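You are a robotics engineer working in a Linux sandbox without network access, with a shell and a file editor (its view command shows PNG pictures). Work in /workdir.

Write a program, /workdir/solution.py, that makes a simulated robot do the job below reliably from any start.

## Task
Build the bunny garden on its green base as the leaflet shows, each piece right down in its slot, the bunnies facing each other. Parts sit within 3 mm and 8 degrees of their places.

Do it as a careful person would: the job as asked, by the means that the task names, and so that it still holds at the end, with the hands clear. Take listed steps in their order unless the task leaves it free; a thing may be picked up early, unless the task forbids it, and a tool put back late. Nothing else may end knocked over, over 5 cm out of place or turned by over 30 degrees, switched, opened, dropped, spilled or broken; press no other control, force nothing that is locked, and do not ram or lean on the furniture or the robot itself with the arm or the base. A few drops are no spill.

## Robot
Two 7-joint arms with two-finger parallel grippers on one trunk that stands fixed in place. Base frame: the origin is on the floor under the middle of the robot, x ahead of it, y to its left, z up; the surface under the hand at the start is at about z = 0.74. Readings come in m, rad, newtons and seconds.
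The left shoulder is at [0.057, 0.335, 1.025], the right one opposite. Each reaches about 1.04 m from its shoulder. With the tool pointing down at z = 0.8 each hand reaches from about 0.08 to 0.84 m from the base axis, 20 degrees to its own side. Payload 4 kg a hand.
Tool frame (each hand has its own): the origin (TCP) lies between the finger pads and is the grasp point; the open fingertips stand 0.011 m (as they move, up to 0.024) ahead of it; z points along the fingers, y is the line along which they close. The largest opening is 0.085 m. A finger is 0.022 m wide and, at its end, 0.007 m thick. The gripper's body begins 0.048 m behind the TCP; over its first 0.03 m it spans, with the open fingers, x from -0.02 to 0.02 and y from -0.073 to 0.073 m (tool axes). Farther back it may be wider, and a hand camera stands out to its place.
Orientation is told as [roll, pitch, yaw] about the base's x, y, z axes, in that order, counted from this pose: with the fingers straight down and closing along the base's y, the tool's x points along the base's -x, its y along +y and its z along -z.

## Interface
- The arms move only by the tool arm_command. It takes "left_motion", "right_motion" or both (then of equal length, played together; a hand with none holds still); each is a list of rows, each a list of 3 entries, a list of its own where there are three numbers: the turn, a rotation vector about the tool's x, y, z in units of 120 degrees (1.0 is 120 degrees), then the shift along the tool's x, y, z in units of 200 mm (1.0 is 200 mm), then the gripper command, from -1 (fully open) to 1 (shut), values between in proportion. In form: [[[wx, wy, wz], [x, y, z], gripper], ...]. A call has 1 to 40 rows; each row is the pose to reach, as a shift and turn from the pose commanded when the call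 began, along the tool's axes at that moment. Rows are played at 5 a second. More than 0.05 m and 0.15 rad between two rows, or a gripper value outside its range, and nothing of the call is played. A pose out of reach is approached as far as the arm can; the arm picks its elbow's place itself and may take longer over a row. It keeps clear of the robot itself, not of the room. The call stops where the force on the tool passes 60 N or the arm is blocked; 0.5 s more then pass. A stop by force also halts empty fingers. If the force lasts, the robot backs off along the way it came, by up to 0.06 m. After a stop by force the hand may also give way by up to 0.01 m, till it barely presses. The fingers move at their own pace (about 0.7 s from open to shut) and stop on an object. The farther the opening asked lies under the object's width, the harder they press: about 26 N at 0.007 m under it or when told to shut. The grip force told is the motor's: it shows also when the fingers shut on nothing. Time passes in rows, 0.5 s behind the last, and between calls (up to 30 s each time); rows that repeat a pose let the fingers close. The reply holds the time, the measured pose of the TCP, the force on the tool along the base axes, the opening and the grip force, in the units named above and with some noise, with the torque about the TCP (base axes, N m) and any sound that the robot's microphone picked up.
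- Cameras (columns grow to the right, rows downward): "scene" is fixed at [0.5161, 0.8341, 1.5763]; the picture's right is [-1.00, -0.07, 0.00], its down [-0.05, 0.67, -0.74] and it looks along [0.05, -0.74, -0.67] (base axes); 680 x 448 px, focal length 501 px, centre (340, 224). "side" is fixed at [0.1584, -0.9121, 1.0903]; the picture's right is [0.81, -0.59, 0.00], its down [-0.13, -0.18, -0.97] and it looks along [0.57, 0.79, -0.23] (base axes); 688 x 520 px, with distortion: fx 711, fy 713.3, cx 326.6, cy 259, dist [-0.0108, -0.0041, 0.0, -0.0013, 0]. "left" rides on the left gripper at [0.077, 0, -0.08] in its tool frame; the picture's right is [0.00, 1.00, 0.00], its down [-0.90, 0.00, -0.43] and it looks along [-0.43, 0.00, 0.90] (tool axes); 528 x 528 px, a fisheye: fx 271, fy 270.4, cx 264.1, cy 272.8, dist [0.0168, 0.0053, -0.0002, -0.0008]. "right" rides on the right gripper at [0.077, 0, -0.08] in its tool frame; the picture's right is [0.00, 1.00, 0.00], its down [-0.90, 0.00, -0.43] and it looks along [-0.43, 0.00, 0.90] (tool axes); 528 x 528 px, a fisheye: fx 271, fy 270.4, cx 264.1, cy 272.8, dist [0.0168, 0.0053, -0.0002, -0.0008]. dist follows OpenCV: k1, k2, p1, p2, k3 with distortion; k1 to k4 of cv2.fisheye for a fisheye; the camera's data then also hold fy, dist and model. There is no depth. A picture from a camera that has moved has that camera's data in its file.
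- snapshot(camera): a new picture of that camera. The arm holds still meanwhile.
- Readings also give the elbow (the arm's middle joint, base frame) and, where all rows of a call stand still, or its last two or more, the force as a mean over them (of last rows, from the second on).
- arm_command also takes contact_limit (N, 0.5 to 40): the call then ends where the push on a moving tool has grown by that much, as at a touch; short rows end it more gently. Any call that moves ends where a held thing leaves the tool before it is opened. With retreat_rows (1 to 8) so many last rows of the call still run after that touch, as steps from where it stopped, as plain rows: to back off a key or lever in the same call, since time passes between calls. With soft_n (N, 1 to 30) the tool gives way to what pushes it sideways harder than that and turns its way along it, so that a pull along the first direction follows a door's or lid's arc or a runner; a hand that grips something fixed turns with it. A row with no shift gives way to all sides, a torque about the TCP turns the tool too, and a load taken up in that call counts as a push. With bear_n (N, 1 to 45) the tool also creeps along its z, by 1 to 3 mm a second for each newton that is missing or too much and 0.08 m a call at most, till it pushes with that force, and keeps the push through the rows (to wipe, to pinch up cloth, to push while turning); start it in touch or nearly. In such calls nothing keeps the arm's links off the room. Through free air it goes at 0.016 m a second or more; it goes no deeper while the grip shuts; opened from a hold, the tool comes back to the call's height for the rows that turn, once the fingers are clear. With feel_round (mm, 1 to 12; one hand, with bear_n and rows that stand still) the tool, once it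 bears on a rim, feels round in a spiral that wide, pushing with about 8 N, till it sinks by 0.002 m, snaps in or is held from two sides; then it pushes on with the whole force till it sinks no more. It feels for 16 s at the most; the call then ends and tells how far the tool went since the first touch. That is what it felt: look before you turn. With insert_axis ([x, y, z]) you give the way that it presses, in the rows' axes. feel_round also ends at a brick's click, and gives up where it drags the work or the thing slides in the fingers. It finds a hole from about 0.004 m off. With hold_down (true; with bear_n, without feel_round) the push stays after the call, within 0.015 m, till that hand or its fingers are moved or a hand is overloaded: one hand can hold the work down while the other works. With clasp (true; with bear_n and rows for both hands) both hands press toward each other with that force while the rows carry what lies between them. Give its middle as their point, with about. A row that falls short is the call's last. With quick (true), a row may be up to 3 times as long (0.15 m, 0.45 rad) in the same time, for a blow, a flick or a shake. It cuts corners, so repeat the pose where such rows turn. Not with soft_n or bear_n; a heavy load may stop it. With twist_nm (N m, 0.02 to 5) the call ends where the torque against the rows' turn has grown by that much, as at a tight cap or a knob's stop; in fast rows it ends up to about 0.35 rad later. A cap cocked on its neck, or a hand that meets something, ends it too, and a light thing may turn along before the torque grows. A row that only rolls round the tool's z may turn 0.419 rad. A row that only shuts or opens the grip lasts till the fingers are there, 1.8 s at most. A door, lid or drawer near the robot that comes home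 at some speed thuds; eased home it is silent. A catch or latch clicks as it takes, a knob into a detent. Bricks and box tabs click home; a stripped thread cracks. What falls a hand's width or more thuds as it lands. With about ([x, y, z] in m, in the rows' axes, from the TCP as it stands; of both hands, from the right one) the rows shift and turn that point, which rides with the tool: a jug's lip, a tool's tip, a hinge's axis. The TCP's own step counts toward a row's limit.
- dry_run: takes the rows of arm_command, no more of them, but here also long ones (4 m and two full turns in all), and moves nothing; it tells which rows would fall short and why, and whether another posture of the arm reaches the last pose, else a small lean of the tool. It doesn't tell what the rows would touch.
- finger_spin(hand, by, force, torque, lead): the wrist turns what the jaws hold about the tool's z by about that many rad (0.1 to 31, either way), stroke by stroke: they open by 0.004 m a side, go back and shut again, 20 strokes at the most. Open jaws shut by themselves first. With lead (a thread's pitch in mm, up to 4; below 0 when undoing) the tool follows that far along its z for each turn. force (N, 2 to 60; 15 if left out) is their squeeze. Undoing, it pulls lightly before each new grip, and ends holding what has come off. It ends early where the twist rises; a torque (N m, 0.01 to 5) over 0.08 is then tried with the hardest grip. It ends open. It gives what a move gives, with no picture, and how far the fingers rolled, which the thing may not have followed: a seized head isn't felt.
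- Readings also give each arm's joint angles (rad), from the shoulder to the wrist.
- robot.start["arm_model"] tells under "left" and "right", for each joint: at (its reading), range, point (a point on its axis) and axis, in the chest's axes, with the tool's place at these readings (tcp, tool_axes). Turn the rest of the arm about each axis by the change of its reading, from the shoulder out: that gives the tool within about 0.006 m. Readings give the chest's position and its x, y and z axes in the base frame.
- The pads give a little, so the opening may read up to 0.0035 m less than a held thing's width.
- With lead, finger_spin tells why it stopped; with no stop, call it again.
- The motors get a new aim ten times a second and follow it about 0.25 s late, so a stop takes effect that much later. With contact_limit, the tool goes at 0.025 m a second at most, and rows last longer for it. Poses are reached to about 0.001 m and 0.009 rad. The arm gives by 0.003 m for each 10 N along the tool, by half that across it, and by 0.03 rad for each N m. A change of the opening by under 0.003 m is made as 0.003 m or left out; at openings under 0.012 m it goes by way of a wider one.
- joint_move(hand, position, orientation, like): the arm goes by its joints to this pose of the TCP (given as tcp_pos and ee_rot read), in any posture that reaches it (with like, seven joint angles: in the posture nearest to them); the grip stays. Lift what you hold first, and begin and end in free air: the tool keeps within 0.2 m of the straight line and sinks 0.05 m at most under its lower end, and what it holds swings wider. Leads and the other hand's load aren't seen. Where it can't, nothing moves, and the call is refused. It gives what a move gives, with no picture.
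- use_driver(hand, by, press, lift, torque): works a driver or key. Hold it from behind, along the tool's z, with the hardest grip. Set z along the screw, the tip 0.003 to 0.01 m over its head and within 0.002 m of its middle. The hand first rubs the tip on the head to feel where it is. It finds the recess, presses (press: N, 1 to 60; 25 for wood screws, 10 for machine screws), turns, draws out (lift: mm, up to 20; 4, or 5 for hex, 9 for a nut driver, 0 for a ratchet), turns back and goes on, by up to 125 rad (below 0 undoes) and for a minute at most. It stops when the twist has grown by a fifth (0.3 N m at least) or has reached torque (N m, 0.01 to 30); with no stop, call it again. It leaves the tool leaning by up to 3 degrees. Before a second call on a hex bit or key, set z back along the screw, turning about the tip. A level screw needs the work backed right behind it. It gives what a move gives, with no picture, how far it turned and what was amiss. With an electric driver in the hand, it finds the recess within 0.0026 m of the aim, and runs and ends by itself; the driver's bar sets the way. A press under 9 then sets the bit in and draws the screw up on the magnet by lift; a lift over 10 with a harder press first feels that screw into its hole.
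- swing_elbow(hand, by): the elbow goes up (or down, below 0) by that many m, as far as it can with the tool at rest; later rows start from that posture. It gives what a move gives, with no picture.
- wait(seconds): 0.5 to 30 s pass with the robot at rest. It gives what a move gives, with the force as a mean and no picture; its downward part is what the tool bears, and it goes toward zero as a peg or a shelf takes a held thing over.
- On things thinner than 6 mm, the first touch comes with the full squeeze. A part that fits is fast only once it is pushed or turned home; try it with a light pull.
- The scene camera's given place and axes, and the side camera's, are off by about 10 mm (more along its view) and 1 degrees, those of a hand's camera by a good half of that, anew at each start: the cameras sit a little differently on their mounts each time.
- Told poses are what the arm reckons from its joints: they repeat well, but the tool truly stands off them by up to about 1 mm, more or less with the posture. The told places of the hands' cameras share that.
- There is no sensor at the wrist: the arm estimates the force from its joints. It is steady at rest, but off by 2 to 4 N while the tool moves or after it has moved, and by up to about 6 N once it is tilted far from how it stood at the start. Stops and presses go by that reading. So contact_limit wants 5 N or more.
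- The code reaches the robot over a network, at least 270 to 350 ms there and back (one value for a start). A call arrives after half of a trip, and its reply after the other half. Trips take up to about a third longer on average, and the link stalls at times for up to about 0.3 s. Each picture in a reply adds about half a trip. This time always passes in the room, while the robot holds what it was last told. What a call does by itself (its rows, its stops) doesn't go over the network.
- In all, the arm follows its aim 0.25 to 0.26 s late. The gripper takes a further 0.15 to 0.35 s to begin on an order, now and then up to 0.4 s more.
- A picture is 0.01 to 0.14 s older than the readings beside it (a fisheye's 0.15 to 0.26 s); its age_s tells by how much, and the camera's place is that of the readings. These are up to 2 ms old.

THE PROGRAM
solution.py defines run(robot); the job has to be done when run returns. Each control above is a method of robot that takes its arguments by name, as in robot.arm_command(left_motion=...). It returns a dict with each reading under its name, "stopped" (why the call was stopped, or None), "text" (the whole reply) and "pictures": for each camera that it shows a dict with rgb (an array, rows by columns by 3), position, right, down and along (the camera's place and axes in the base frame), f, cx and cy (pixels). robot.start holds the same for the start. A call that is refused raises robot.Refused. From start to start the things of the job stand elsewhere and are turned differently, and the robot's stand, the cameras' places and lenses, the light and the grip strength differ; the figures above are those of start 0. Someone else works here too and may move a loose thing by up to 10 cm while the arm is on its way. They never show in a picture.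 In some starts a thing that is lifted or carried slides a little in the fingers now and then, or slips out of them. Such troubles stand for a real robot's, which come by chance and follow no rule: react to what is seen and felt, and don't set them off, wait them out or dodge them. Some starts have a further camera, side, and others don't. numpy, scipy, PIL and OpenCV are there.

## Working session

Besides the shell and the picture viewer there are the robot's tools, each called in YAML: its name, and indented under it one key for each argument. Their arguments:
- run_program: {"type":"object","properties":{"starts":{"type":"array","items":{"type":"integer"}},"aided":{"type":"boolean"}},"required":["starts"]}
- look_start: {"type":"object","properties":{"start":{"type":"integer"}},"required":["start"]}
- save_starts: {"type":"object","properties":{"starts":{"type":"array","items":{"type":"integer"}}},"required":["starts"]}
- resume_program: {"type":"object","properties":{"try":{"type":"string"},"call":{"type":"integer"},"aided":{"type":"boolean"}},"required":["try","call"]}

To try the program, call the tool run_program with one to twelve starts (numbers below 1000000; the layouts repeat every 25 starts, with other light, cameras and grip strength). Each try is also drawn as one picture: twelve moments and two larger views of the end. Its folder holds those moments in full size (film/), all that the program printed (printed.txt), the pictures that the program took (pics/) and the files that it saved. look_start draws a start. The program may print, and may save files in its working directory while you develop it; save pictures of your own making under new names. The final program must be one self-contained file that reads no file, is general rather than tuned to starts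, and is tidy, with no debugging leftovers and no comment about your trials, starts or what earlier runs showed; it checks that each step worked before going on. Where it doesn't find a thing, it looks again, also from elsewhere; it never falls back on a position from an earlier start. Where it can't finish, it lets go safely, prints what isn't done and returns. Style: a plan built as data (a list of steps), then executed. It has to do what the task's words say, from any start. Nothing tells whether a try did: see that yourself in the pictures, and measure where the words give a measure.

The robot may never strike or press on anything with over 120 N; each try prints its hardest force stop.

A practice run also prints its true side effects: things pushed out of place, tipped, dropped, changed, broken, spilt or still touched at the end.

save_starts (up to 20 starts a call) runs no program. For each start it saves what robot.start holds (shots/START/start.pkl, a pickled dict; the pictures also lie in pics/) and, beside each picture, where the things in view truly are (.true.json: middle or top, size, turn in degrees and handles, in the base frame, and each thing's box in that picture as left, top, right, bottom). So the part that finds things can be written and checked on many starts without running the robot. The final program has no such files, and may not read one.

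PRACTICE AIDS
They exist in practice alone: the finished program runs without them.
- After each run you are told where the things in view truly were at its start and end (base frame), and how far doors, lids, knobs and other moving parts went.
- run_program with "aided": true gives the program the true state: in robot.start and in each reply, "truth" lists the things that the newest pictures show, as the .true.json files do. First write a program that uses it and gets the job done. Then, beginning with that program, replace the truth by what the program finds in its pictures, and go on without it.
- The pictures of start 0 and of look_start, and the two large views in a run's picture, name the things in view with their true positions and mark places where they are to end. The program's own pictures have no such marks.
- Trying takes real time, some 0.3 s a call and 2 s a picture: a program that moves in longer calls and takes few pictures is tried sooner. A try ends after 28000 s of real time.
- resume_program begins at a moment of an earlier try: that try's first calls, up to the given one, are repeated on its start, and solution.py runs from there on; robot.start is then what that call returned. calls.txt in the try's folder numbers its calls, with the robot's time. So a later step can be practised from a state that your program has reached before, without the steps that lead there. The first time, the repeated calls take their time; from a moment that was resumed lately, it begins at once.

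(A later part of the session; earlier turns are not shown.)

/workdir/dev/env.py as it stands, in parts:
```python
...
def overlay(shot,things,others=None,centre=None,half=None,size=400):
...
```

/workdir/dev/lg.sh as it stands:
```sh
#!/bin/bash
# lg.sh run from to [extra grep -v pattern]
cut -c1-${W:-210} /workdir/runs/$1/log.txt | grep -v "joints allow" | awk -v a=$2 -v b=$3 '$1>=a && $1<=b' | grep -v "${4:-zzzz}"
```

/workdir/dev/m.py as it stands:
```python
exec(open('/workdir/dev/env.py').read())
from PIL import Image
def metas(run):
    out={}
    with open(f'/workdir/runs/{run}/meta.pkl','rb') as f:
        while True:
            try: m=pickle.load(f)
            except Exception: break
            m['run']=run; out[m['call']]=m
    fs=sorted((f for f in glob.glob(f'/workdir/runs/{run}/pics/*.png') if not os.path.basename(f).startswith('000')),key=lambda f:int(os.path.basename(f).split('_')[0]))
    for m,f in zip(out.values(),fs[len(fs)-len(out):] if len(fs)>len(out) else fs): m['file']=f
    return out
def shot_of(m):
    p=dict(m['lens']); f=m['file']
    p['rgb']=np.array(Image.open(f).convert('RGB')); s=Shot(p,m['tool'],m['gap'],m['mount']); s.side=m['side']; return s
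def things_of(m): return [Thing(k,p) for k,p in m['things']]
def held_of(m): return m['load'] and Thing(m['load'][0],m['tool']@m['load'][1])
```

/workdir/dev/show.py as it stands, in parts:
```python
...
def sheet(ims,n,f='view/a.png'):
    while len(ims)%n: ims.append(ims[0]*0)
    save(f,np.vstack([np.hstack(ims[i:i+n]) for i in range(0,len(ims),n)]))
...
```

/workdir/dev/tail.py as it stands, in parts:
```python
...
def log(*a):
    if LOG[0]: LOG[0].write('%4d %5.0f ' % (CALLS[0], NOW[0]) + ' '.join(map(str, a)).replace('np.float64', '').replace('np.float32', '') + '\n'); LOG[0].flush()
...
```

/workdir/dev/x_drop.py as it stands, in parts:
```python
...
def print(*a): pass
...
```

run_program:
  starts: [1,2,6,8,12,13,14,15]
  aided: true

```text
start 1: the program ran to its end; ended at 1360 s after 650 calls; force stops 0; side effects: none; picture: runs/018_start1/film.png
truly, at the start (base frame, m): garden base middle [0.634, -0.06, 0.75], turned -95.0 degrees; picket fence middle [0.585, 0.278, 0.771], turned -90.0 degrees; picket fence middle [0.629, 0.278, 0.771], turned -90.0 degrees; picket fence middle [0.673, 0.278, 0.771], turned -90.0 degrees; picket fence middle [0.717, 0.278, 0.771], turned -90.0 degrees; hutch door wall middle [0.585, 0.144, 0.782], turned -90.0 degrees; hutch window wall middle [0.629, 0.144, 0.782], turned -90.0 degrees; hutch roof middle [0.71, -0.393, 0.776], turned -90.0 degrees; green tree half middle [0.673, 0.144, 0.799], turned -90.0 degrees; pink tree half middle [0.717, 0.144, 0.799], turned -90.0 degrees; wooden carrot middle [0.541, -0.279, 0.769], turned 55.0 degrees; wooden carrot middle [0.58, -0.316, 0.772], turned -90.0 degrees; wooden carrot middle [0.543, -0.236, 0.769], turned 121.0 degrees;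 wooden carrot middle [0.759, -0.264, 0.769], turned -19.0 degrees; black garden bunny middle [0.623, -0.328, 0.775], turned -112.0 degrees; beige garden bunny middle [0.732, -0.313, 0.775], turned 1.0 degrees
truly, at the end (base frame, m): garden base middle [0.634, -0.06, 0.75], turned -95.0 degrees; picket fence middle [0.714, -0.012, 0.779], turned -95.0 degrees; picket fence middle [0.704, -0.122, 0.779], turned -95.0 degrees; picket fence middle [0.655, 0.055, 0.779], turned -5.0 degrees; picket fence middle [0.635, -0.177, 0.779], turned -5.0 degrees; hutch door wall middle [0.641, -0.002, 0.79], turned -95.0 degrees; hutch window wall middle [0.686, -0.006, 0.79], turned -95.0 degrees; hutch roof middle [0.664, -0.004, 0.822], turned -95.0 degrees; green tree half middle [0.654, -0.125, 0.807], turned -95.0 degrees; pink tree half middle [0.654, -0.124, 0.807], turned -5.0 degrees; wooden carrot middle [0.569, -0.064, 0.78], turned 62.0 degrees; wooden carrot middle [0.572, -0.031, 0.78], turned -82.0 degrees; wooden carrot middle [0.574, 0.003, 0.78], turned -2.0 degrees; wooden carrot middle [0.578, 0.035, 0.78], turned -3.0 degrees; black garden bunny middle [0.609, -0.007, 0.776], turned 85.0 degrees; beige garden bunny middle [0.573, -0.123, 0.776], turned -95.0 degrees
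beige bunny: the beige bunny slipped out of the fingers
beige bunny: the fingers did not get hold of the beige bunny
right fence: the fence slipped out of the fingers
The bunny garden is built.

start 2: the program ran to its end; ended at 1233 s after 593 calls; force stops 0; side effects: none; picture: runs/018_start2/film.png
truly, at the start (base frame, m): garden base middle [0.678, -0.004, 0.75], turned -95.0 degrees; picket fence middle [0.575, 0.348, 0.771], turned -90.0 degrees; picket fence middle [0.619, 0.348, 0.771], turned -90.0 degrees; picket fence middle [0.663, 0.348, 0.771], turned -90.0 degrees; picket fence middle [0.707, 0.347, 0.771], turned -90.0 degrees; hutch door wall middle [0.574, 0.214, 0.782], turned -90.0 degrees; hutch window wall middle [0.618, 0.214, 0.782], turned -90.0 degrees; hutch roof middle [0.707, -0.327, 0.771], turned -33.0 degrees; green tree half middle [0.662, 0.213, 0.799], turned -90.0 degrees; pink tree half middle [0.706, 0.213, 0.799], turned -90.0 degrees; wooden carrot middle [0.513, -0.161, 0.769], turned 4.0 degrees; wooden carrot middle [0.607, -0.396, 0.769], turned -123.0 degrees; wooden carrot middle [0.545, -0.298, 0.772], turned -93.0 degrees; wooden carrot middle [0.704, -0.402, 0.769], turned 84.0 degrees; black garden bunny middle [0.581, -0.133, 0.763], turned 166.0 degrees; beige garden bunny middle [0.653, -0.188, 0.775], turned 132.0 degrees
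truly, at the end (base frame, m): garden base middle [0.678, -0.004, 0.75], turned -95.0 degrees; picket fence middle [0.758, 0.044, 0.779], turned -95.0 degrees; picket fence middle [0.748, -0.065, 0.779], turned -95.0 degrees; picket fence middle [0.699, 0.11, 0.779], turned -4.0 degrees; picket fence middle [0.679, -0.121, 0.779], turned -5.0 degrees; hutch door wall middle [0.685, 0.054, 0.79], turned -95.0 degrees; hutch window wall middle [0.73, 0.049, 0.79], turned -95.0 degrees; hutch roof middle [0.707, 0.051, 0.822], turned -95.0 degrees; green tree half middle [0.698, -0.068, 0.807], turned 85.0 degrees; pink tree half middle [0.698, -0.069, 0.807], turned -5.0 degrees; wooden carrot middle [0.621, 0.091, 0.78], turned 134.0 degrees; wooden carrot middle [0.618, 0.058, 0.78], turned 4.0 degrees; wooden carrot middle [0.613, -0.008, 0.78], turned -51.0 degrees; wooden carrot middle [0.616, 0.025, 0.78], turned 74.0 degrees; black garden bunny middle [0.653, 0.048, 0.776], turned 85.0 degrees; beige garden bunny middle [0.618, -0.067, 0.776], turned -95.0 degrees
The bunny garden is built.

start 6: the program ran to its end; ended at 1964 s after 921 calls; force stops 0; side effects: none; picture: runs/018_start6/film.png
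truly, at the start (base frame, m): garden base middle [0.64, -0.073, 0.75], turned 172.0 degrees; picket fence middle [0.627, 0.262, 0.771], turned -94.0 degrees; picket fence middle [0.671, 0.259, 0.771], turned -94.0 degrees; picket fence middle [0.715, 0.256, 0.771], turned -94.0 degrees; picket fence middle [0.759, 0.254, 0.771], turned -94.0 degrees; hutch door wall middle [0.618, 0.128, 0.782], turned -94.0 degrees; hutch window wall middle [0.662, 0.125, 0.782], turned -94.0 degrees; hutch roof middle [0.741, -0.438, 0.771], turned -90.0 degrees; green tree half middle [0.706, 0.122, 0.799], turned -94.0 degrees; pink tree half middle [0.75, 0.12, 0.799], turned -94.0 degrees; wooden carrot middle [0.534, -0.317, 0.769], turned 145.0 degrees; wooden carrot middle [0.753, -0.319, 0.769], turned 61.0 degrees; wooden carrot middle [0.568, -0.372, 0.772], turned -93.0 degrees; wooden carrot middle [0.525, -0.377, 0.769], turned 143.0 degrees; black garden bunny middle [0.612, -0.243, 0.775], turned 128.0 degrees; beige garden bunny middle [0.712, -0.195, 0.751], turned 175.0 degrees
truly, at the end (base frame, m): garden base middle [0.64, -0.073, 0.75], turned 172.0 degrees; picket fence middle [0.684, -0.156, 0.779], turned -8.0 degrees; picket fence middle [0.649, 0.259, 0.752], turned -95.0 degrees; picket fence middle [0.575, -0.14, 0.779], turned -8.0 degrees; picket fence middle [0.6, 0.403, 0.769], turned -90.0 degrees; hutch door wall middle [0.697, -0.083, 0.79], turned 172.0 degrees; hutch window wall middle [0.691, -0.128, 0.79], turned 172.0 degrees; hutch roof middle [0.694, -0.106, 0.822], turned -8.0 degrees; green tree half middle [0.576, -0.09, 0.807], turned -8.0 degrees; pink tree half middle [0.576, -0.09, 0.807], turned -98.0 degrees; wooden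 carrot middle [0.534, -0.317, 0.769], turned 145.0 degrees; wooden carrot middle [0.753, -0.319, 0.769], turned 61.0 degrees; wooden carrot middle [0.568, -0.372, 0.772], turned -93.0 degrees; wooden carrot middle [0.525, -0.377, 0.769], turned 143.0 degrees; black garden bunny middle [0.694, -0.051, 0.776], turned -8.0 degrees; beige garden bunny middle [0.58, -0.01, 0.776], turned 171.0 degrees
beige bunny: a hand met something on its way down
beige bunny: the beige bunny is not where it was
back right fence: the fence slipped out of the fingers
left fence: the fence does not go into its slot
left fence: no fence was found
left fence: no fence was found
left fence: no fence was found
left fence: no fence was found
left fence: no fence was found
left fence: no fence was found
left fence: no fence was found
left fence: no fence was found
left fence: no fence was found
Not done: left fence, right fence, carrot 1, carrot 2, carrot 3, carrot 4

start 8: the program ran to its end; ended at 1458 s after 698 calls; force stops 0; side effects: none; picture: runs/018_start8/film.png
truly, at the start (base frame, m): garden base middle [0.64, -0.026, 0.75], turned -32.0 degrees; picket fence middle [0.606, 0.322, 0.771], turned -93.0 degrees; picket fence middle [0.65, 0.319, 0.771], turned -93.0 degrees; picket fence middle [0.694, 0.316, 0.771], turned -93.0 degrees; picket fence middle [0.738, 0.314, 0.771], turned -93.0 degrees; hutch door wall middle [0.598, 0.188, 0.782], turned -93.0 degrees; hutch window wall middle [0.642, 0.185, 0.782], turned -93.0 degrees; hutch roof middle [0.707, -0.341, 0.771], turned -9.0 degrees; green tree half middle [0.685, 0.182, 0.799], turned -93.0 degrees; pink tree half middle [0.729, 0.18, 0.799], turned -93.0 degrees; wooden carrot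 middle [0.524, -0.295, 0.769], turned -112.0 degrees; wooden carrot middle [0.526, -0.222, 0.769], turned -151.0 degrees; wooden carrot middle [0.577, -0.415, 0.769], turned 13.0 degrees; wooden carrot middle [0.517, -0.361, 0.769], turned 114.0 degrees; black garden bunny middle [0.548, -0.13, 0.751], turned 7.0 degrees; beige garden bunny middle [0.704, -0.237, 0.775], turned -44.0 degrees
truly, at the end (base frame, m): garden base middle [0.639, -0.027, 0.75], turned -32.0 degrees; picket fence middle [0.633, 0.067, 0.779], turned -32.0 degrees; picket fence middle [0.727, 0.008, 0.779], turned -32.0 degrees; picket fence middle [0.548, 0.045, 0.779], turned 58.0 degrees; picket fence middle [0.744, -0.078, 0.779], turned -122.0 degrees; hutch door wall middle [0.591, 0.006, 0.79], turned -32.0 degrees; hutch window wall middle [0.616, 0.045, 0.79], turned 148.0 degrees; hutch roof middle [0.604, 0.026, 0.822], turned -32.0 degrees; green tree half middle [0.706, -0.038, 0.807], turned -32.0 degrees; pink tree half middle [0.705, -0.038, 0.807], turned -122.0 degrees; wooden carrot middle [0.585, -0.068, 0.78], turned -39.0 degrees; wooden carrot middle [0.557, -0.05, 0.78], turned -157.0 degrees; wooden carrot middle [0.613, -0.086, 0.78], turned 11.0 degrees; wooden carrot middle [0.529, -0.033, 0.78], turned -174.0 degrees; black garden bunny middle [0.581, -0.025, 0.776], turned 147.0 degrees; beige garden bunny middle [0.668, -0.109, 0.776], turned -32.0 degrees
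black bunny: the beige bunny is not where it was
right fence: the beige bunny is not where it was
carrot 3: the carrot does not lie in the fingers as it should
The bunny garden is built.

start 12: the program ran to its end; ended at 1169 s after 593 calls; force stops 0; side effects: none; picture: runs/018_start12/film.png
truly, at the start (base frame, m): garden base middle [0.603, 0.072, 0.75], turned 11.0 degrees; picket fence middle [0.548, 0.437, 0.771], turned -85.0 degrees; picket fence middle [0.592, 0.441, 0.771], turned -85.0 degrees; picket fence middle [0.636, 0.444, 0.771], turned -85.0 degrees; picket fence middle [0.68, 0.448, 0.771], turned -85.0 degrees; hutch door wall middle [0.559, 0.303, 0.782], turned -85.0 degrees; hutch window wall middle [0.603, 0.307, 0.782], turned -85.0 degrees; hutch roof middle [0.754, -0.237, 0.776], turned 68.0 degrees; green tree half middle [0.647, 0.311, 0.799], turned -85.0 degrees; pink tree half middle [0.691, 0.314, 0.799], turned -85.0 degrees; wooden carrot middle [0.771, -0.08, 0.769], turned 68.0 degrees; wooden carrot middle [0.623, -0.297, 0.769], turned -118.0 degrees; wooden carrot middle [0.599, -0.205, 0.772], turned -85.0 degrees; wooden carrot middle [0.695, -0.054, 0.769], turned 125.0 degrees; black garden bunny middle [0.65, -0.081, 0.775], turned -78.0 degrees; beige garden bunny middle [0.715, -0.115, 0.775], turned -85.0 degrees
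truly, at the end (base frame, m): garden base middle [0.603, 0.072, 0.75], turned 11.0 degrees; picket fence middle [0.535, 0.136, 0.779], turned 11.0 degrees; picket fence middle [0.642, 0.157, 0.779], turned 11.0 degrees; picket fence middle [0.487, 0.061, 0.779], turned -79.0 degrees; picket fence middle [0.714, 0.105, 0.779], turned -79.0 degrees; hutch door wall middle [0.546, 0.063, 0.79], turned 11.0 degrees; hutch window wall middle [0.537, 0.108, 0.79], turned -169.0 degrees; hutch roof middle [0.541, 0.086, 0.822], turned -169.0 degrees; green tree half middle [0.659, 0.109, 0.807], turned 11.0 degrees; pink tree half middle [0.659, 0.109, 0.807], turned -79.0 degrees; wooden carrot middle [0.624, 0.011, 0.78], turned 53.0 degrees; wooden carrot middle [0.559, -0.002, 0.78], turned -79.0 degrees; wooden carrot middle [0.591, 0.004, 0.78], turned -177.0 degrees; wooden carrot middle [0.527, -0.008, 0.78], turned -139.0 degrees; black garden bunny middle [0.559, 0.034, 0.776], turned -169.0 degrees; beige garden bunny middle [0.68, 0.032, 0.776], turned 11.0 degrees
The bunny garden is built.

start 13: the program ran to its end; ended at 1161 s after 585 calls; force stops 0; side effects: none; picture: runs/018_start13/film.png
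truly, at the start (base frame, m): garden base middle [0.611, -0.13, 0.75], turned 16.0 degrees; picket fence middle [0.632, 0.221, 0.771], turned -97.0 degrees; picket fence middle [0.676, 0.216, 0.771], turned -97.0 degrees; picket fence middle [0.719, 0.21, 0.771], turned -97.0 degrees; picket fence middle [0.763, 0.204, 0.771], turned -97.0 degrees; hutch door wall middle [0.615, 0.088, 0.782], turned -97.0 degrees; hutch window wall middle [0.658, 0.083, 0.782], turned -97.0 degrees; hutch roof middle [0.713, -0.464, 0.771], turned 163.0 degrees; green tree half middle [0.702, 0.077, 0.799], turned -97.0 degrees; pink tree half middle [0.746, 0.071, 0.799], turned -97.0 degrees; wooden carrot middle [0.57, -0.326, 0.772], turned -94.0 degrees; wooden carrot middle [0.741, -0.399, 0.769], turned -118.0 degrees; wooden carrot middle [0.522, -0.486, 0.769], turned -141.0 degrees; wooden carrot middle [0.596, -0.527, 0.769], turned 62.0 degrees; black garden bunny middle [0.647, -0.324, 0.775], turned -86.0 degrees; beige garden bunny middle [0.692, -0.355, 0.775], turned -94.0 degrees
truly, at the end (base frame, m): garden base middle [0.611, -0.13, 0.75], turned 16.0 degrees; picket fence middle [0.538, -0.072, 0.779], turned 16.0 degrees; picket fence middle [0.644, -0.042, 0.779], turned 16.0 degrees; picket fence middle [0.496, -0.15, 0.779], turned -74.0 degrees; picket fence middle [0.72, -0.087, 0.779], turned -74.0 degrees; hutch door wall middle [0.555, -0.144, 0.79], turned 16.0 degrees; hutch window wall middle [0.542, -0.099, 0.79], turned 16.0 degrees; hutch roof middle [0.548, -0.121, 0.822], turned -164.0 degrees; green tree half middle [0.664, -0.088, 0.807], turned 16.0 degrees; pink tree half middle [0.664, -0.089, 0.807], turned -74.0 degrees; wooden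 carrot middle [0.637, -0.19, 0.78], turned -90.0 degrees; wooden carrot middle [0.574, -0.207, 0.78], turned 15.0 degrees; wooden carrot middle [0.606, -0.198, 0.78], turned -95.0 degrees; wooden carrot middle [0.542, -0.216, 0.78], turned 6.0 degrees; black garden bunny middle [0.571, -0.171, 0.776], turned -164.0 degrees; beige garden bunny middle [0.692, -0.164, 0.776], turned 15.0 degrees
black bunny: the black bunny may not stand as it should
The bunny garden is built.

start 14: the program ran to its end; ended at 1588 s after 673 calls; force stops 0; side effects: gd black on the floor; picture: runs/018_start14/film.png
truly, at the start (base frame, m): garden base middle [0.639, 0.084, 0.75], turned 168.0 degrees; picket fence middle [0.579, 0.423, 0.771], turned -86.0 degrees; picket fence middle [0.623, 0.427, 0.771], turned -86.0 degrees; picket fence middle [0.667, 0.43, 0.771], turned -86.0 degrees; picket fence middle [0.711, 0.433, 0.771], turned -86.0 degrees; hutch door wall middle [0.589, 0.29, 0.782], turned -86.0 degrees; hutch window wall middle [0.633, 0.293, 0.782], turned -86.0 degrees; hutch roof middle [0.766, -0.283, 0.772], turned -121.0 degrees; green tree half middle [0.677, 0.296, 0.799], turned -86.0 degrees; pink tree half middle [0.721, 0.299, 0.799], turned -86.0 degrees; wooden carrot middle [0.616, -0.068, 0.769], turned -63.0 degrees; wooden carrot middle [0.549, -0.194, 0.769], turned -20.0 degrees; wooden carrot middle [0.553, -0.151, 0.769], turned -104.0 degrees; wooden carrot middle [0.595, -0.264, 0.772], turned -88.0 degrees; black garden bunny middle [0.682, -0.147, 0.775], turned 173.0 degrees; beige garden bunny middle [0.742, -0.116, 0.775], turned 132.0 degrees
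truly, at the end (base frame, m): garden base middle [0.639, 0.084, 0.75], turned 168.0 degrees; picket fence middle [0.579, 0.423, 0.771], turned -86.0 degrees; picket fence middle [0.623, 0.427, 0.771], turned -86.0 degrees; picket fence middle [0.667, 0.43, 0.771], turned -86.0 degrees; picket fence middle [0.71, 0.433, 0.771], turned -86.0 degrees; hutch door wall middle [0.695, 0.07, 0.79], turned -11.0 degrees; hutch window wall middle [0.686, 0.025, 0.79], turned 168.0 degrees; hutch roof middle [0.691, 0.049, 0.822], turned -11.0 degrees; green tree half middle [0.573, 0.071, 0.807], turned -12.0 degrees; pink tree half middle [0.573, 0.071, 0.807], turned -102.0 degrees; wooden carrot middle [0.68, -0.048, 0.748], turned 74.0 degrees; wooden carrot middle [0.549, -0.194, 0.769], turned -20.0 degrees; wooden carrot middle [0.553, -0.151, 0.769], turned -104.0 degrees; wooden carrot middle [0.595, -0.264, 0.772], turned -88.0 degrees; black garden bunny middle [0.332, -0.533, 0.011], turned 51.0 degrees; beige garden bunny middle [0.742, -0.116, 0.775], turned 132.0 degrees
black bunny: the black bunny turned in the fingers
black bunny: the black bunny slipped out of the fingers
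black bunny: the black bunny is not where it was
black bunny: the black bunny is not where it was
black bunny: a hand met something on its way down
black bunny: the black bunny slipped out of the fingers
black bunny: no black bunny was found
black bunny: no black bunny was found
black bunny: no black bunny was found
Not done: black bunny, beige bunny, back left fence, back right fence, left fence, right fence, carrot 1, carrot 2, carrot 3, carrot 4

start 15: the program ran to its end; ended at 1165 s after 568 calls; force stops 0; side effects: none; picture: runs/018_start15/film.png
truly, at the start (base frame, m): garden base middle [0.604, -0.035, 0.75], turned -174.0 degrees; picket fence middle [0.573, 0.31, 0.771], turned -93.0 degrees; picket fence middle [0.617, 0.308, 0.771], turned -93.0 degrees; picket fence middle [0.661, 0.305, 0.771], turned -93.0 degrees; picket fence middle [0.705, 0.303, 0.771], turned -93.0 degrees; hutch door wall middle [0.565, 0.176, 0.782], turned -93.0 degrees; hutch window wall middle [0.609, 0.174, 0.782], turned -93.0 degrees; hutch roof middle [0.704, -0.403, 0.771], turned 178.0 degrees; green tree half middle [0.653, 0.171, 0.799], turned -93.0 degrees; pink tree half middle [0.697, 0.169, 0.799], turned -93.0 degrees; wooden carrot middle [0.568, -0.433, 0.769], turned 23.0 degrees; wooden carrot middle [0.508, -0.183, 0.769], turned -47.0 degrees; wooden carrot middle [0.489, -0.389, 0.769], turned -146.0 degrees; wooden carrot middle [0.492, -0.346, 0.769], turned -73.0 degrees; black garden bunny middle [0.659, -0.314, 0.775], turned -59.0 degrees; beige garden bunny middle [0.691, -0.217, 0.775], turned 100.0 degrees
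truly, at the end (base frame, m): garden base middle [0.604, -0.035, 0.75], turned -174.0 degrees; picket fence middle [0.668, -0.104, 0.779], turned 6.0 degrees; picket fence middle [0.558, -0.117, 0.779], turned 6.0 degrees; picket fence middle [0.721, -0.034, 0.779], turned -84.0 degrees; picket fence middle [0.49, -0.06, 0.779], turned -83.0 degrees; hutch door wall middle [0.663, -0.031, 0.79], turned -174.0 degrees; hutch window wall middle [0.668, -0.077, 0.79], turned -174.0 degrees; hutch roof middle [0.665, -0.053, 0.822], turned 6.0 degrees; green tree half middle [0.546, -0.068, 0.807], turned 7.0 degrees; pink tree half middle [0.546, -0.068, 0.807], turned -83.0 degrees; wooden carrot middle [0.621, 0.031, 0.78], turned 25.0 degrees; wooden carrot middle [0.687, 0.038, 0.78], turned 35.0 degrees; wooden carrot middle [0.588, 0.028, 0.78], turned -118.0 degrees; wooden carrot middle [0.654, 0.035, 0.779], turned 83.0 degrees; black garden bunny middle [0.651, -0.001, 0.776], turned 6.0 degrees; beige garden bunny middle [0.531, 0.011, 0.776], turned -174.0 degrees
roof: the roof is not where it was
The bunny garden is built.
```

```bash
cd /workdir && grep -n "PICK black" runs/018_start14/log.txt | head -1 | cut -c1-20; W=215 dev/lg.sh 018_start14 225 420 "shot\|board\|doubt \[\]\|settle\|view\|refit [^b]\|refit beige" | head -70
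```

```text
163: 199   452 PICK 
 229   525 scene lacks {} seated XXXXXX..........
 229   525 PICK black bunny right cost 5.6 w28 tip [0. 0. 4.] lean 0 | pick 0.0 at [ 0.62  -0.353  0.74 ] tilt 0 open 40 back q [ 0.9 -1.2] r 0.563 | drop 5.6 q [ 0.8 -1.7] r 0.532
 233   543    seen 0.7 428 [0.5 0.  0.1] [-0.5  0.2 -0.7] | vs truth [ 0.6 -0.7  0.1] y-0 t0/0
 236   549    grip 28.0 [-0.7  0.1 -0.3]
 238   552 DROP black bunny 5.6 at [ 0.52  -0.068  0.74 ] tilt 0 open 37 back
 240   555    held 0.67 359 [ 0.3  0.4 -0.3] [-0.   0.1 -0.1] | vs truth [1.  0.2 0.3] y0 t0/1
 242   566    ~ right ['stopped in row 24 (right hand): the held thing left the tool; the commanded pose is now the measured one']
 242   566 MISHAP black bunny the black bunny slipped out of the fingers
 245   574    ~ right ['heard: thud']
 252   584 scene lacks {'black bunny': 1, 'carrot': 1} seated XXXXXX..........
 281   645 scene lacks {} seated XXXXXX..........
 281   645 PICK black bunny left cost 25.6 w44 tip [  0. -15.  15.] lean 105 | pick 4.5 at [ 0.617 -0.045  0.758] tilt 104 open 56 back q [1.2 1.5] r 0.669 | drop 10.5 q [ 1.  -1.8] r 0.610
 283   670    doubt [('black bunny', (0.18), 218)]
 283   670 MISHAP black bunny the black bunny is not where it was
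 291   683    refit black bunny 0.22 747 [-0.9  1.  -0.8]
 291   683 scene lacks {'black bunny': 1} seated XXXXXX..........
 321   746 scene lacks {} seated XXXX.X..........
 322   767 PICK pink tree right cost 0.5 w6 tip [-24.   0.  65.] lean 8 | pick 0.0 at [0.574 0.071 0.753] tilt 0 open 19 back q [ 1.  -0.6] r 0.612 | drop 0.2 q [ 1.  -0.6] r 0.614
 324   772    doubt [('black bunny', (0.27), 92)]
 326   774    seen 0.85 291 [ 1.3 -0.1  0.1] [-0.2 -0.4  0.5] | vs truth [1.5 0.  2.5] y1 t1/0
 329   781    grip 6.0 [-0.4  1.2  0.8]
 331   786 DROP pink tree 0.2 at [0.573 0.072 0.749] tilt 0 open 15 back
 333   787    held 0.6 226 [-1.3  0.2  0.4] [-0.5 -0.6 -0.4] | vs truth [ 0.8 -0.  15.2] y0 t1/1
 337   793    held 0.59 714 [-1.7  0.5 15.8] [-0.1  0.2 -0.1] | vs truth [ 1.4  0.8 -0.3] y0 t1/0
 337   793    at [  0.2  -1.  111.7] [-0.3 -0.   0. ] h 111.7..111.8 rise 0.0
 337   793 DROP pink tree 0.1 at [0.573 0.072 0.749] tilt 0 open 15 back
 341   801    held 0.78 293 [ 0.3  0.6 -0. ] [-0.1  0.1 -0.2] | vs truth [ 0.7  0.4 -0. ] y0 t1/0
 345   807    held 0.6 737 [-0.2  0.6 -0.2] [-0.1 -0.1 -0.3] | vs truth [ 0.8  0.2 -0.5] y0 t1/0
 345   807    at [ -0.8  -1.5 127.7] [-0.4  0.3  0. ] h 127.6..127.8 rise 0.0
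 345   807    guide green tree 0.72 186 [-0.2 -0.1  1.9] 0.3
 353   821    held 0.72 665 [-0.6  0.3 -0.7] [-0.  -0.5  0.2] | vs truth [1.1 0.7 0.1] y-0 t1/0
 353   821    at [-0.3  0.3 66.1] [ 0.3  0.6 -0.5] h 65.9..66.3 rise 0.0
 353   821    guide green tree 0.68 298 [-0.1 -0.1  0.9] 0.3
 359   831    held 0.65 560 [ 0.1  0.5 -0.2] [-0.1  0.  -0.2] | vs truth [ 0.4  0.2 -0.4] y-0 t0/0
 359   831    at [-0.2 -0.3 17.5] [0.1 0.  0.6] h 17.5..17.5 rise 0.0
 364   838    held 0.69 474 [0.5 0.8 0.1] [-0.2  0.4 -0.3] | vs truth [ 0.6  0.4 -0.1] y0 t0/0
 364   838    at [ 0.6 -0.2  1. ] [ 0.1 -0.4  0.1] h 0.9..1.1 rise 0.0
 369   845    placed 0.75 552 [0.  0.2 0.8] 0.2 | vs truth [ 0.4  0.8 -0.2] y0 t0/0
 371   857 PICK black bunny left cost 27.3 w44 tip [  0. -10.  14.] lean 120 | pick 3.6 at [ 0.617 -0.045  0.756] tilt 105 open 56 back q [1.3 1.4] r 0.678 | drop 10.2 q [ 1.  -1.5] r 0.616
 373   863    doubt [('black bunny', (0.12), 207)]
 373   863 MISHAP black bunny the black bunny is not where it was
 381   876    refit black bunny 0.21 740 [-1.   0.7  0.4]
 381   876 scene lacks {'black bunny': 1} seated XXXXXX..........
 411   940 scene lacks {} seated XXXXXX..........
 411   940 PICK black bunny left cost 29.7 w44 tip [ 0. 15. 15.] lean 105 | pick 4.6 at [ 0.617 -0.045  0.757] tilt 104 open 56 back q [1.2 1.5] r 0.676 | drop 14.5 q [ 1.  -1.8] r 0.610
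 415   966    seen 0.21 340 [-0.7  1.2 -0. ] [ 0.6 -0.8 -0.1] | vs truth [-0.2  1.4  0.1] y-0 t103/104
 418   972    grip 44.0 [ 0.2 -0.3 -0.1]
 420   976 DROP black bunny 14.3 at [ 0.52  -0.068  0.756] tilt 103 open 53 back
```

```bash
cd /workdir && cat dev/env.py dev/show.py | head -60; sed -n 1,256p src/2_shapes.py | grep -n "bunny" 
```

```text
import glob,pickle,json,sys,time,os
os.environ.setdefault('OMP_NUM_THREADS','1'); os.environ.setdefault('OPENBLAS_NUM_THREADS','1')
for f in sorted(glob.glob('/workdir/src/[0-9]*.py')): exec(compile(open(f).read(),f,'exec'))
exec(open('/workdir/dev/tail.py').read())
np.set_printoptions(precision=3,suppress=True,linewidth=170)
def oldshot(p,mount=np.eye(4)):
    h=p['cam']; r=p['read']
    T=pose(r[h+'_tcp_pos'],Rotation.from_euler('xyz',r[h+'_ee_rot']).as_matrix()@np.diag([-1.,1,-1]))
    s=Shot(p,T,r[h+'_finger_gap'],mount); s.side=h; return s
NAMES={'garden base':'base','picket fence':'fence','hutch door wall':'door','hutch window wall':'window','hutch roof':'roof','green tree half':'green tree','pink tree half':'pink tree','wooden carrot':'carrot','black garden bunny':'black bunny','beige garden bunny':'beige bunny'}
def truth(s):
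    th={}
    for f in sorted(glob.glob(f'/workdir/shots/{s%25}/pics/*.true.json')):
        for t in json.load(open(f))['things']: th[(t['name'],tuple(t['centre']))]=t
    out=[]
    for t in th.values():
        k=NAMES[t['name']]; R=spin(Z*t['yaw']*DEG)@spin((Y if k in('carrot','roof') else X)*t['tilt']*DEG)
        o=Thing(k,pose(np.array(t['centre'])-R@SHAPES[k].middle,R)); o.tilt=t['tilt']; out.append(o)
    return out
def overlay(shot,things,others=None,centre=None,half=None,size=400):
    rgb=np.asarray(shot.lens['rgb']); rgb=(255*(rgb/255.)**.8).astype(np.uint8)
    c=np.array([264,264.]) if centre is None else shot.project(np.array(centre))
    hp=264 if half is None else half/np.linalg.norm(np.array(centre)-shot.camera[:3,3])*271
    k=size/2/hp; M=np.array([[k,0,size/2-k*c[0]],[0,k,size/2-k*c[1]]]); im=cv2.warpAffine(rgb,M,(size,size),flags=cv2.INTER_CUBIC)
    for t in things:
        for o in outlines_of(t,[shot],things if others is None else others):
            d,cl=o.offsets(2)
            for p,q,dd in zip(o.pixels,cl,d):
                u=M@np.r_[p,1]; cv2.circle(im,(int(u[0]*16),int(u[1]*16)),16,(0,255,255) if q>.4 and abs(dd)<1.2 else (255,0,0),-1,cv2.LINE_AA,4)
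    return im
def sheet(ims,n,f='/workdir/view/a.png'):
    ims=list(ims)
    while len(ims)%n: ims.append(ims[0]*0)
    cv2.imwrite(f,np.vstack([np.hstack(ims[i:i+n]) for i in range(0,len(ims),n)])[...,::-1])
import sys; sys.path.insert(0,'dev')
from ba import *
def sheet(ims,n,f='view/a.png'):
    while len(ims)%n: ims.append(ims[0]*0)
    save(f,np.vstack([np.hstack(ims[i:i+n]) for i in range(0,len(ims),n)]))
CAL=pickle.load(open('dev/cal1.pkl','rb'))
def rpy(r,p,y): return Rot.from_euler('xyz',[r,p,y]).as_matrix()@np.diag([-1.,1,-1])
def toolof(p,h): return np.array(p['read'][h+'_tcp_pos']),rpy(*p['read'][h+'_ee_rot'])
def cal(p): return corrected(p,CAL[p['cam']])
def bright(im,g=.6): return (255*(im/255.)**g).astype(np.uint8)
165:def bunny_shape(colour):
202:    'black bunny': bunny_shape('black'),
203:    'beige bunny': bunny_shape('beige'),
214:BUNNIES = ('black bunny', 'beige bunny')
```

```bash
cd /workdir && W=215 dev/lg.sh 018_start14 199 228 "shot\|board\|doubt \[\]\|settle\|view\|refit" ; W=215 dev/lg.sh 018_start14 420 580 "shot\|board\|doubt \[\]\|settle\|view\|refit [^b]\|refit beige" | head -50; sed -n 160,256p src/2_shapes.py
```

```text
 199   452 PICK black bunny right cost 5.6 w28 tip [0. 0. 4.] lean 0 | pick 0.0 at [ 0.682 -0.147  0.749] tilt 0 open 40 back q [1.1 0.6] r 0.650 | drop 5.6 q [ 0.8 -1.7] r 0.532
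 201   458    doubt [('beige bunny', (0.0), 92)]
 203   464    seen 0.64 357 [ 0.2 -0.4 -0.1] [-0.1  0.4 -0.6] | vs truth [ 0.2 -0.4 -0.1] y1 t0/0
 206   470    grip 28.0 [-0.2  0.3  0.2]
 208   474 DROP black bunny 5.6 at [ 0.52  -0.068  0.74 ] tilt 0 open 37 back
 210   479    held 0.65 359 [-0.1  0.4 -0. ] [-0.2 -0.5 -0.1] | vs truth [0.8 0.8 0.8] y0 t0/0
 214   489    held 0.35 476 [10.2 -0.1 15. ] [-0.1 -0.6 -0. ] | vs truth [-0.   1.4 11.1] y8 t1/2
 214   489 DROP black bunny 5.6 at [ 0.52  -0.068  0.74 ] tilt 0 open 37 back
 215   493 MISHAP black bunny the black bunny turned in the fingers
 218   507    ~ touch [3.1, -2.3, 0.2]
 420   976 DROP black bunny 14.3 at [ 0.52  -0.068  0.756] tilt 103 open 53 back
 422   982    held 0.46 264 [-0.9  0.2  0.5] [ 0.   1.  -0.1] | vs truth [-1.  -0.9 -0.6] y0 t104/104
 424   998    ~ touch [1.1, -0.9, 1.4]
 425   999    ~ touch [0.4, -1.0, 1.3]
 425   999 MISHAP black bunny a hand met something on its way down
 441  1038 scene lacks {} seated XXXXXX..........
 442  1052 PICK black bunny right cost 10.5 w44 tip [ 0.  2. 13.] lean 52 | pick 0.0 at [ 0.531 -0.07   0.757] tilt 103 open 56 back q [ 1.2 -0.2] r 0.333 | drop 6.9 q [ 1.5 -2.5] r 0.621
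 447  1070    seen 0.32 349 [-0.2  0.7 -0.5] [-0.1  0.8 -4.6] | vs truth [-1.4  1.1 -0.7] y-5 t102/104
 450  1077    grip 44.4 [ 0.1  0.2 -0.1]
 452  1081 DROP black bunny 6.9 at [ 0.516 -0.296  0.74 ] tilt 0 open 53 back
 461  1148    held 0.62 291 [-0.1  0.6 -0.4] [-0.4 -0.3 -0. ] | vs truth [ 2.2 -0.   1.3] y1 t1/4
 466  1168    held 0.47 437 [-0.   0.5 -0.2] [-0.2 -0.4 -0.2] | vs truth [ 1.8 -0.5  1.6] y1 t1/4
 473  1179    placed 0.67 382 [ 0.6 -0.3 -0.6] 0.3 | vs truth [ 0.6 -0.3 -0.6] y1 t0/0
 476  1196 PICK black bunny left cost 2.7 w44 tip [ 0. -3.  7.] lean 15 | pick 0.0 at [ 0.517 -0.296  0.739] tilt 0 open 56 back q [ 1. -0.] r 0.693 | drop 2.1 q [1.2 1.5] r 0.669
 480  1207    seen 0.57 321 [-1.5  1.2  0. ] [-0.1  0.3 -0.8] | vs truth [-0.9  1.  -0.6] y0 t0/0
 483  1214    grip 44.0 [ 0.9 -0.2  0.2]
 485  1217    ~ left ['heard: thud', 'stopped in row 6 (left hand): the held thing left the tool; the commanded pose is now the measured one']
 485  1217 MISHAP black bunny the black bunny slipped out of the fingers
 486  1222    ~ left ['heard: thud']
 493  1236    ~ right ['right hand out of reach, approached as far as the arm can: row 11 (row 11: joint 6, 7 at its end (1 is at the shoulder); short by 0.004 m and 0.14 rad)']
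 493  1236    ~ short right [-4.6  6.5 -0.8] 14.4 [0.698, 1.478, 2.171, 1.92, 1.676, -2.051, -3.061] [0.78 1.79] 0.45
 494  1237    ~ right ['right hand out of reach, approached as far as the arm can: row 1 (row 1: joint 6, 7 at its end (1 is at the shoulder); short by 0.004 m and 0.122 rad)']
 494  1237    ~ short right [-4.6  6.6 -0.4] 14.4 [0.698, 1.477, 2.171, 1.92, 1.676, -2.051, -3.06] [0.78 1.79] 0.45
 495  1238    ~ right ['right hand out of reach, approached as far as the arm can: row 3 (row 3: joint 6, 7 at its end (1 is at the shoulder); short by 0.019 m and 0.0 rad)']
 495  1238    ~ short right [ -1.9  -1.3 -36.5] 0.5 [0.696, 1.395, 2.201, 1.868, 1.745, -2.059, -3.056] [0.94 1.48] 0.473
 497  1257 scene lacks {'black bunny': 1} seated XXXXXX..........
 526  1310 scene lacks {'black bunny': 1} seated XXXXXX..........
 556  1374 scene lacks {'black bunny': 1} seated XXXXXX..........
    slabs = [board(half, 'red', 66) for half in mirrored([(0, 0), (41, -36), (43, -33.7), (0, 4)])]
    blocks = [board(half, 'wood', 38) for half in mirrored([(9.5, -8), (23, -19.8), (20.4, -22.5), (7, -10.8)])]
    return Shape(slabs + [board(oblong(0, 9, 12, 18), 'white', 66)] + blocks)


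def bunny_shape(colour):
    lumps = [((1.1, 0, 20.7), (14.5, 11.4, 12.3)), ((-9.9, 0, 32.8), (9.3, 9, 8.4)), ((14.5, 0, 21.1), (3.2, 3.2, 3.2)),
             ((-2.3, -1.5, 45.8), (4.1, 2.8, 6.2)), ((1.3, 2.5, 41.9), (5.3, 4.6, 4.8)),
             ((-7.2, 7.3, 15.2), (6.6, 4.3, 3.7)), ((-7.2, -7.3, 15.2), (6.6, 4.3, 3.7))]
    return Shape([blob(*lump, colour) for lump in lumps] + [prism(oblong(0, 0, 44, 28, 6), 0, 12, 'wood')])


def carrot_shape():
    root = lathe([(5, 9.5), (7.6, 19), (9, 27), (9, 32), (8, 36), (5, 38.5)], 'orange')
    leaf = lathe([(2, 38), (4.6, 45), (5.3, 50), (4.6, 55), (2, 58.5)], 'green')
    return Shape([root, lathe([(4, 0), (5, 1), (5, 10)], 'orange'), leaf], step=2.5)


def egg_shape():
    shell = lathe([(7.8, 12.5), (10.8, 17), (12.5, 22), (12.9, 27), (12.2, 33), (9.8, 39), (6.3, 43.3), (2, 45.7)], 'purple')
    peg = lathe([(10, 0), (11, 1), (11, 12), (10, 13)], 'wood')
    return Shape([shell, peg, lathe([(13.1, 23), (13.4, 27)], 'band')], step=2.5)


def base_shape():
    slots = [oblong(x, 75, 100, 8) for x in (-55, 55)] + [oblong(x, 11, 8, 100) for x in (-116, 116)]
    slots += [oblong(-58, y, 66, 8) for y in (1, 47)] + [circle(6, 21, 12)]
    slots += [oblong(-50, -30, 46, 30, 6.6), oblong(68, -55, 46, 30, 6.6)]
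    cross = np.array([(21, -4), (21, 4), (4, 4), (4, 16), (-4, 16), (-4, 4)])
    slots.append(np.vstack([cross, -cross]) + (62, 25))
    holes = [(circle(x, -65, 6, 12), 'soil') for x in (-90, -57, -24, 9)]
    lawn = prism(oblong(0, 0, 250, 170, 1.5), 19.9, 20, 'lawn')
    return Shape([lawn, prism(oblong(0, 0, 250, 170, 1.5), 0, 19.9, 'wood')], [(s, 'lawn') for s in slots] + holes, step=4)


SHAPES = {
    'door': wall_shape('pink'),
    'window': wall_shape('blue'),
    'roof': roof_shape(),
    'green tree': tree_shape('green', 20, (0, 57.5)),
    'pink tree': tree_shape('pink', 15, (58.5, 113)),
    'egg': egg_shape(),
    'black bunny': bunny_shape('black'),
    'beige bunny': bunny_shape('beige'),
    'fence': fence_shape(),
    'carrot': carrot_shape(),
    'base': base_shape(),
    'rack': Shape([prism(oblong(0, 0, 250, 200, 5), 0, 9, 'wood'), prism(oblong(70, 44.5, 62, 71), 9, 18, 'wood')], step=5),
    'tray': Shape([prism(oblong(0, 0, 220, 200, 5), 0, 9, 'wood')], step=5),
    'leaflet': Shape([Solid([(x, y, z) for x, z in ((0, 0), (146, 258), (148, 257), (2, 0)) for y in (-210, 210)],
                            'paper')], step=8),
}
FLAT = ('door', 'window', 'green tree', 'pink tree', 'fence')
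ROUND = ('carrot', 'egg')
BUNNIES = ('black bunny', 'beige bunny')
FIXTURES = ('base', 'rack', 'tray', 'leaflet')
BASE_HEIGHT, SLOT_DEPTH, HOLE_DEPTH = 20 * MM, 10 * MM, 7 * MM
RACK_SLOTS = [(kind, flat_pose(70 * MM, y * MM, 2 * MM)) for kind, y in zip(FLAT, (-66, -22, 22, 66))]
RACK_SLOTS += [('fence', flat_pose(-64 * MM, y * MM, 2 * MM)) for y in (-66, -22, 22, 66)]


def fingertip(gap):
    """How far the fingertips stand ahead of the TCP at an opening."""
    return np.sqrt(0.0572 ** 2 - (gap / 2 - 0.0053) ** 2) - 0.0328


@lru_cache(maxsize=None)
def hand_shape(gap_mm):
    """The gripper with its wrist and camera, in the tool frame."""
    a, tip = gap_mm / 2, fingertip(gap_mm * MM) / MM
    knuckle = (65 + a / 5, -67 - a * a / 90)
    fingers = [(11, [(a, tip), (a + 6.5, tip), (a + 6.5, tip - 38), (a, tip - 38)]),
               (11, [(a + 6, tip - 6.5), (a + 12, tip - 7), (a + 13, tip - 38), (a + 6, tip - 38)]),
               (14, [(a + 0.5, tip - 38), (a + 13, tip - 33), (a + 31, tip - 42), (a + 34, tip - 49), (a + 3, tip - 52)]),
               (19, [(a + 3, tip - 52), (a + 34, tip - 49), knuckle, (knuckle[0] - 8, knuckle[1] - 14), (10, -80), (9, -48)])]
    solids = [Solid([(x, y, z) for y, z in half for x in (-width, width)], 'hand')
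              for width, outline in fingers for half in mirrored(outline)]
    solids += [Solid([(x, y, z) for y, z in np.vstack(mirrored([(24, -46), (43, -80), (40, -100)])) for x in (-20, 20)], 'hand'),
               prism(circle(0, 0, 40, 12), -200, -96, 'hand'), prism(circle(0, 0, 48, 12), -360, -200, 'hand'),
               prism(oblong(-43, 0, 28, 42), -123, -79, 'hand'), prism(oblong(56, 0, 52, 100), -166, -136, 'hand'),
               Solid([(x, y, z) for x, z in ((38, -127), (101, -103), (91, -79), (63, -92)) for y in (-17, 17)], 'hand')]
    return Shape(solids, step=6)


@dataclass(eq=False)
class Thing:
    kind: str
    pose: np.ndarray
    shape: Shape = None

    def __post_init__(self):
        self.shape = self.shape or SHAPES[self.kind]

    @property
    def middle(self):
        return carry(self.pose, self.shape.middle)
```

```bash
cd /workdir && cat > dev/slides.py <<'E'
import sys,re,glob
import numpy as np
for r in sys.argv[1:]:
    kind=None;t0=0;out=[]
    for l in open(r+'/log.txt'):
        w=l.split()
        if len(w)<3: continue
        if w[2]=='PICK': kind=' '.join(w[3:5]).replace(' left','').replace(' right','')
        if w[2]=='grip': t0=float(w[1])
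        if w[2]=='held':
            v=[np.array(x.split(),float) for x in re.findall(r'\[([^\]]*)\]',l)]
            if np.linalg.norm(v[0])>4 or np.linalg.norm(v[1])>4: out.append('%s +%ds s%s %s %s tr%s'%(kind,float(w[1])-t0,w[3],v[0].round(),v[1].round(),v[2].round() if len(v)>2 else ''))
        if 'slipped out' in l or 'turned in' in l: out.append('%s +%ds OUT'%(kind,float(w[1])-t0))
    print(r[5:],'; '.join(out).replace('. ',' ').replace('.]',']'))
E
python3 dev/slides.py runs/012* runs/015* runs/018*
```

```text
012_start3 beige bunny +17s s0.33 [ 2 -0 -4] [-0  1 -0] tr[1 0 2]; fence +24s s0.57 [ 3  0 -1] [0 5 0] tr[ 0 -1  1]
012_start4 
012_start5 beige bunny +24s s0.33 [ 2  0 -4] [-0 -6  0] tr[-0  4  4]
012_start9 window +15s OUT
015_start0 green tree +27s s0.74 [ 4 -0 -3] [0 1 0] tr[ 0  0 -1]
015_start1 fence +3s OUT
015_start11 
015_start2 black bunny +20s s0.38 [2 1 2] [-0  6 -0] tr[-0 -2 -2]; black bunny +5s s0.41 [-1  0  1] [-0 -8  0] tr[-1 -1  2]
015_start20 
015_start23 pink tree +13s s0.63 [-4  0  0] [ 0 -4  0] tr[-0 -0  1]; black bunny +4s OUT
018_start1 beige bunny +6s OUT; fence +4s OUT; fence +17s s0.66 [-3  0 -5] [ 0 -5  0] tr[ 0 -1  0]
018_start12 
018_start13 door +16s s0.67 [-1  1 12] [-1 -1 -0] tr[0 0 2]; green tree +17s s0.73 [4 0 4] [0 3 0] tr[-1 -0  1]
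018_start14 black bunny +19s s0.35 [10 -0 15] [-0 -1 -0] tr[-0  1 11]; black bunny +23s OUT; black bunny +17s OUT; pink tree +12s s0.59 [-2  0 16] [-0  0 -0] tr[ 1  1 -0]; black bunny +3s OUT
018_start15 
018_start2 
018_start6 beige bunny +15s s0.56 [ 4 -0 -4] [-0 -1 -0] tr[ 1 -1  4]; beige bunny +16s s0.4 [-0 -0  4] [ 0  0 -0] tr[-0 -0  0]; fence +3s OUT; fence +29s s0.65 [ 1  0 -4] [-0  0  0] tr[0 0 0]
018_start8 carrot +27s s0.34 [ 1 -0  1] [0 5 0] tr[-1 -1 -1]
```

```bash
cd /workdir && cat > /tmp/a.py <<'E'
exec(open('/workdir/dev/m.py').read())
M=metas('018_start14'); ims=[]
for c in [c for c in M if 372<=c<=381 or c==415][:6]:
    m=M[c]; s=shot_of(m); th=things_of(m); b=[t for t in th if t.kind=='black bunny']
    ims.append(overlay(s,b,th,b[0].middle,0.05,330))
for c in (210,213,214):
    m=M[c]; s=shot_of(m); h=held_of(M[210 if c==210 else 213]); ims.append(overlay(s,[],[],h.middle,0.06,330))
sheet(ims,3)
E
python3 /tmp/a.py
```

```text
(no output)
```

View /workdir/view/a.png

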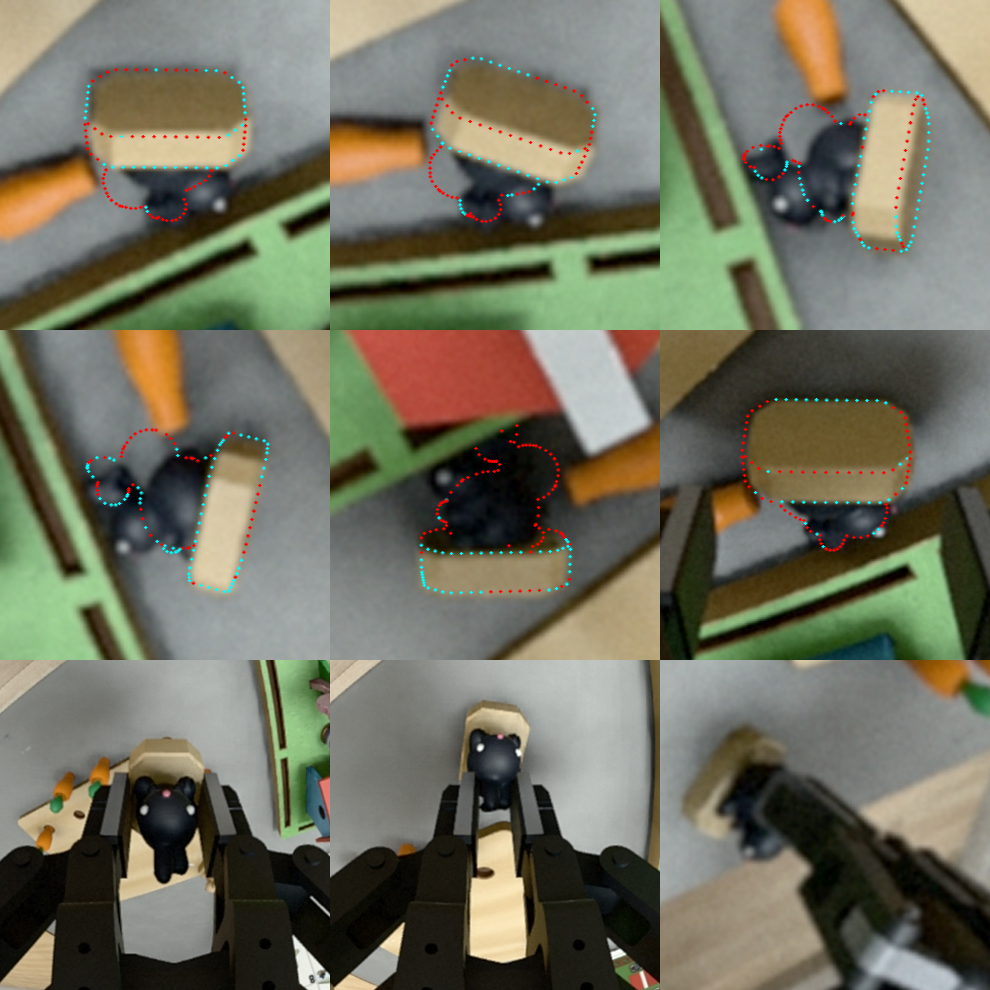

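```bash
cd /workdir && for r in 015_start1 018_start1 018_start6; do grep -B5 "fence slipped" runs/$r/log.txt | grep "PICK\|seen\|grip\|~" | cut -c1-200; done; grep -n "fence slipped" runs/018_start6/log.txt | cut -c1-30
```

```text
 559  1169 PICK fence left cost 0.6 w6 tip [-18.   0.  32.] lean 23 | pick 0.1 at [0.717 0.278 0.742] tilt 0 open 19 back q [1.2 1.7] r 0.664 | drop 0.2 q [ 1.  -1.2] r 0.662
 563  1178    seen 0.78 170 [0.7 0.5 0.1] [-0.1  0.5  0.1] | vs truth [0.6 0.4 0.5] y-0 t0/0
 566  1184    grip 6.0 [ 0.6  0.8 -0. ]
 568  1187    ~ left ['stopped in row 5 (left hand): the held thing left the tool; the commanded pose is now the measured one']
 447   996    seen 0.74 178 [-0.3  0.3  0. ] [ 0.1  0.  -0.1] | vs truth [-0.1  0.2  0.2] y-0 t0/0
 450  1004    grip 6.0 [0.1 0.2 0.6]
 453  1008    ~ left ['stopped in row 1 (left hand): the held thing left the tool; the commanded pose is now the measured one']
 407   944 PICK fence left cost 1.1 w6 tip [33.  0. 31.] lean 38 | pick 0.0 at [0.672 0.259 0.742] tilt 0 open 18 back q [1.5 0.8] r 0.671 | drop 0.2 q [0.8 1.2] r 0.521
 411   953    seen 0.73 197 [-0.4  0.1 -0. ] [-0.1 -0.2  0.3] | vs truth [ 0.8 -0.1  0.4] y1 t0/0
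 414   959    grip 6.0 [ 0.5  0.6 -0.1]
 416   962    ~ left ['stopped in row 6 (left hand): the held thing left the tool; the commanded pose is now the measured one']
340: 416   962 MISHAP back rig
```

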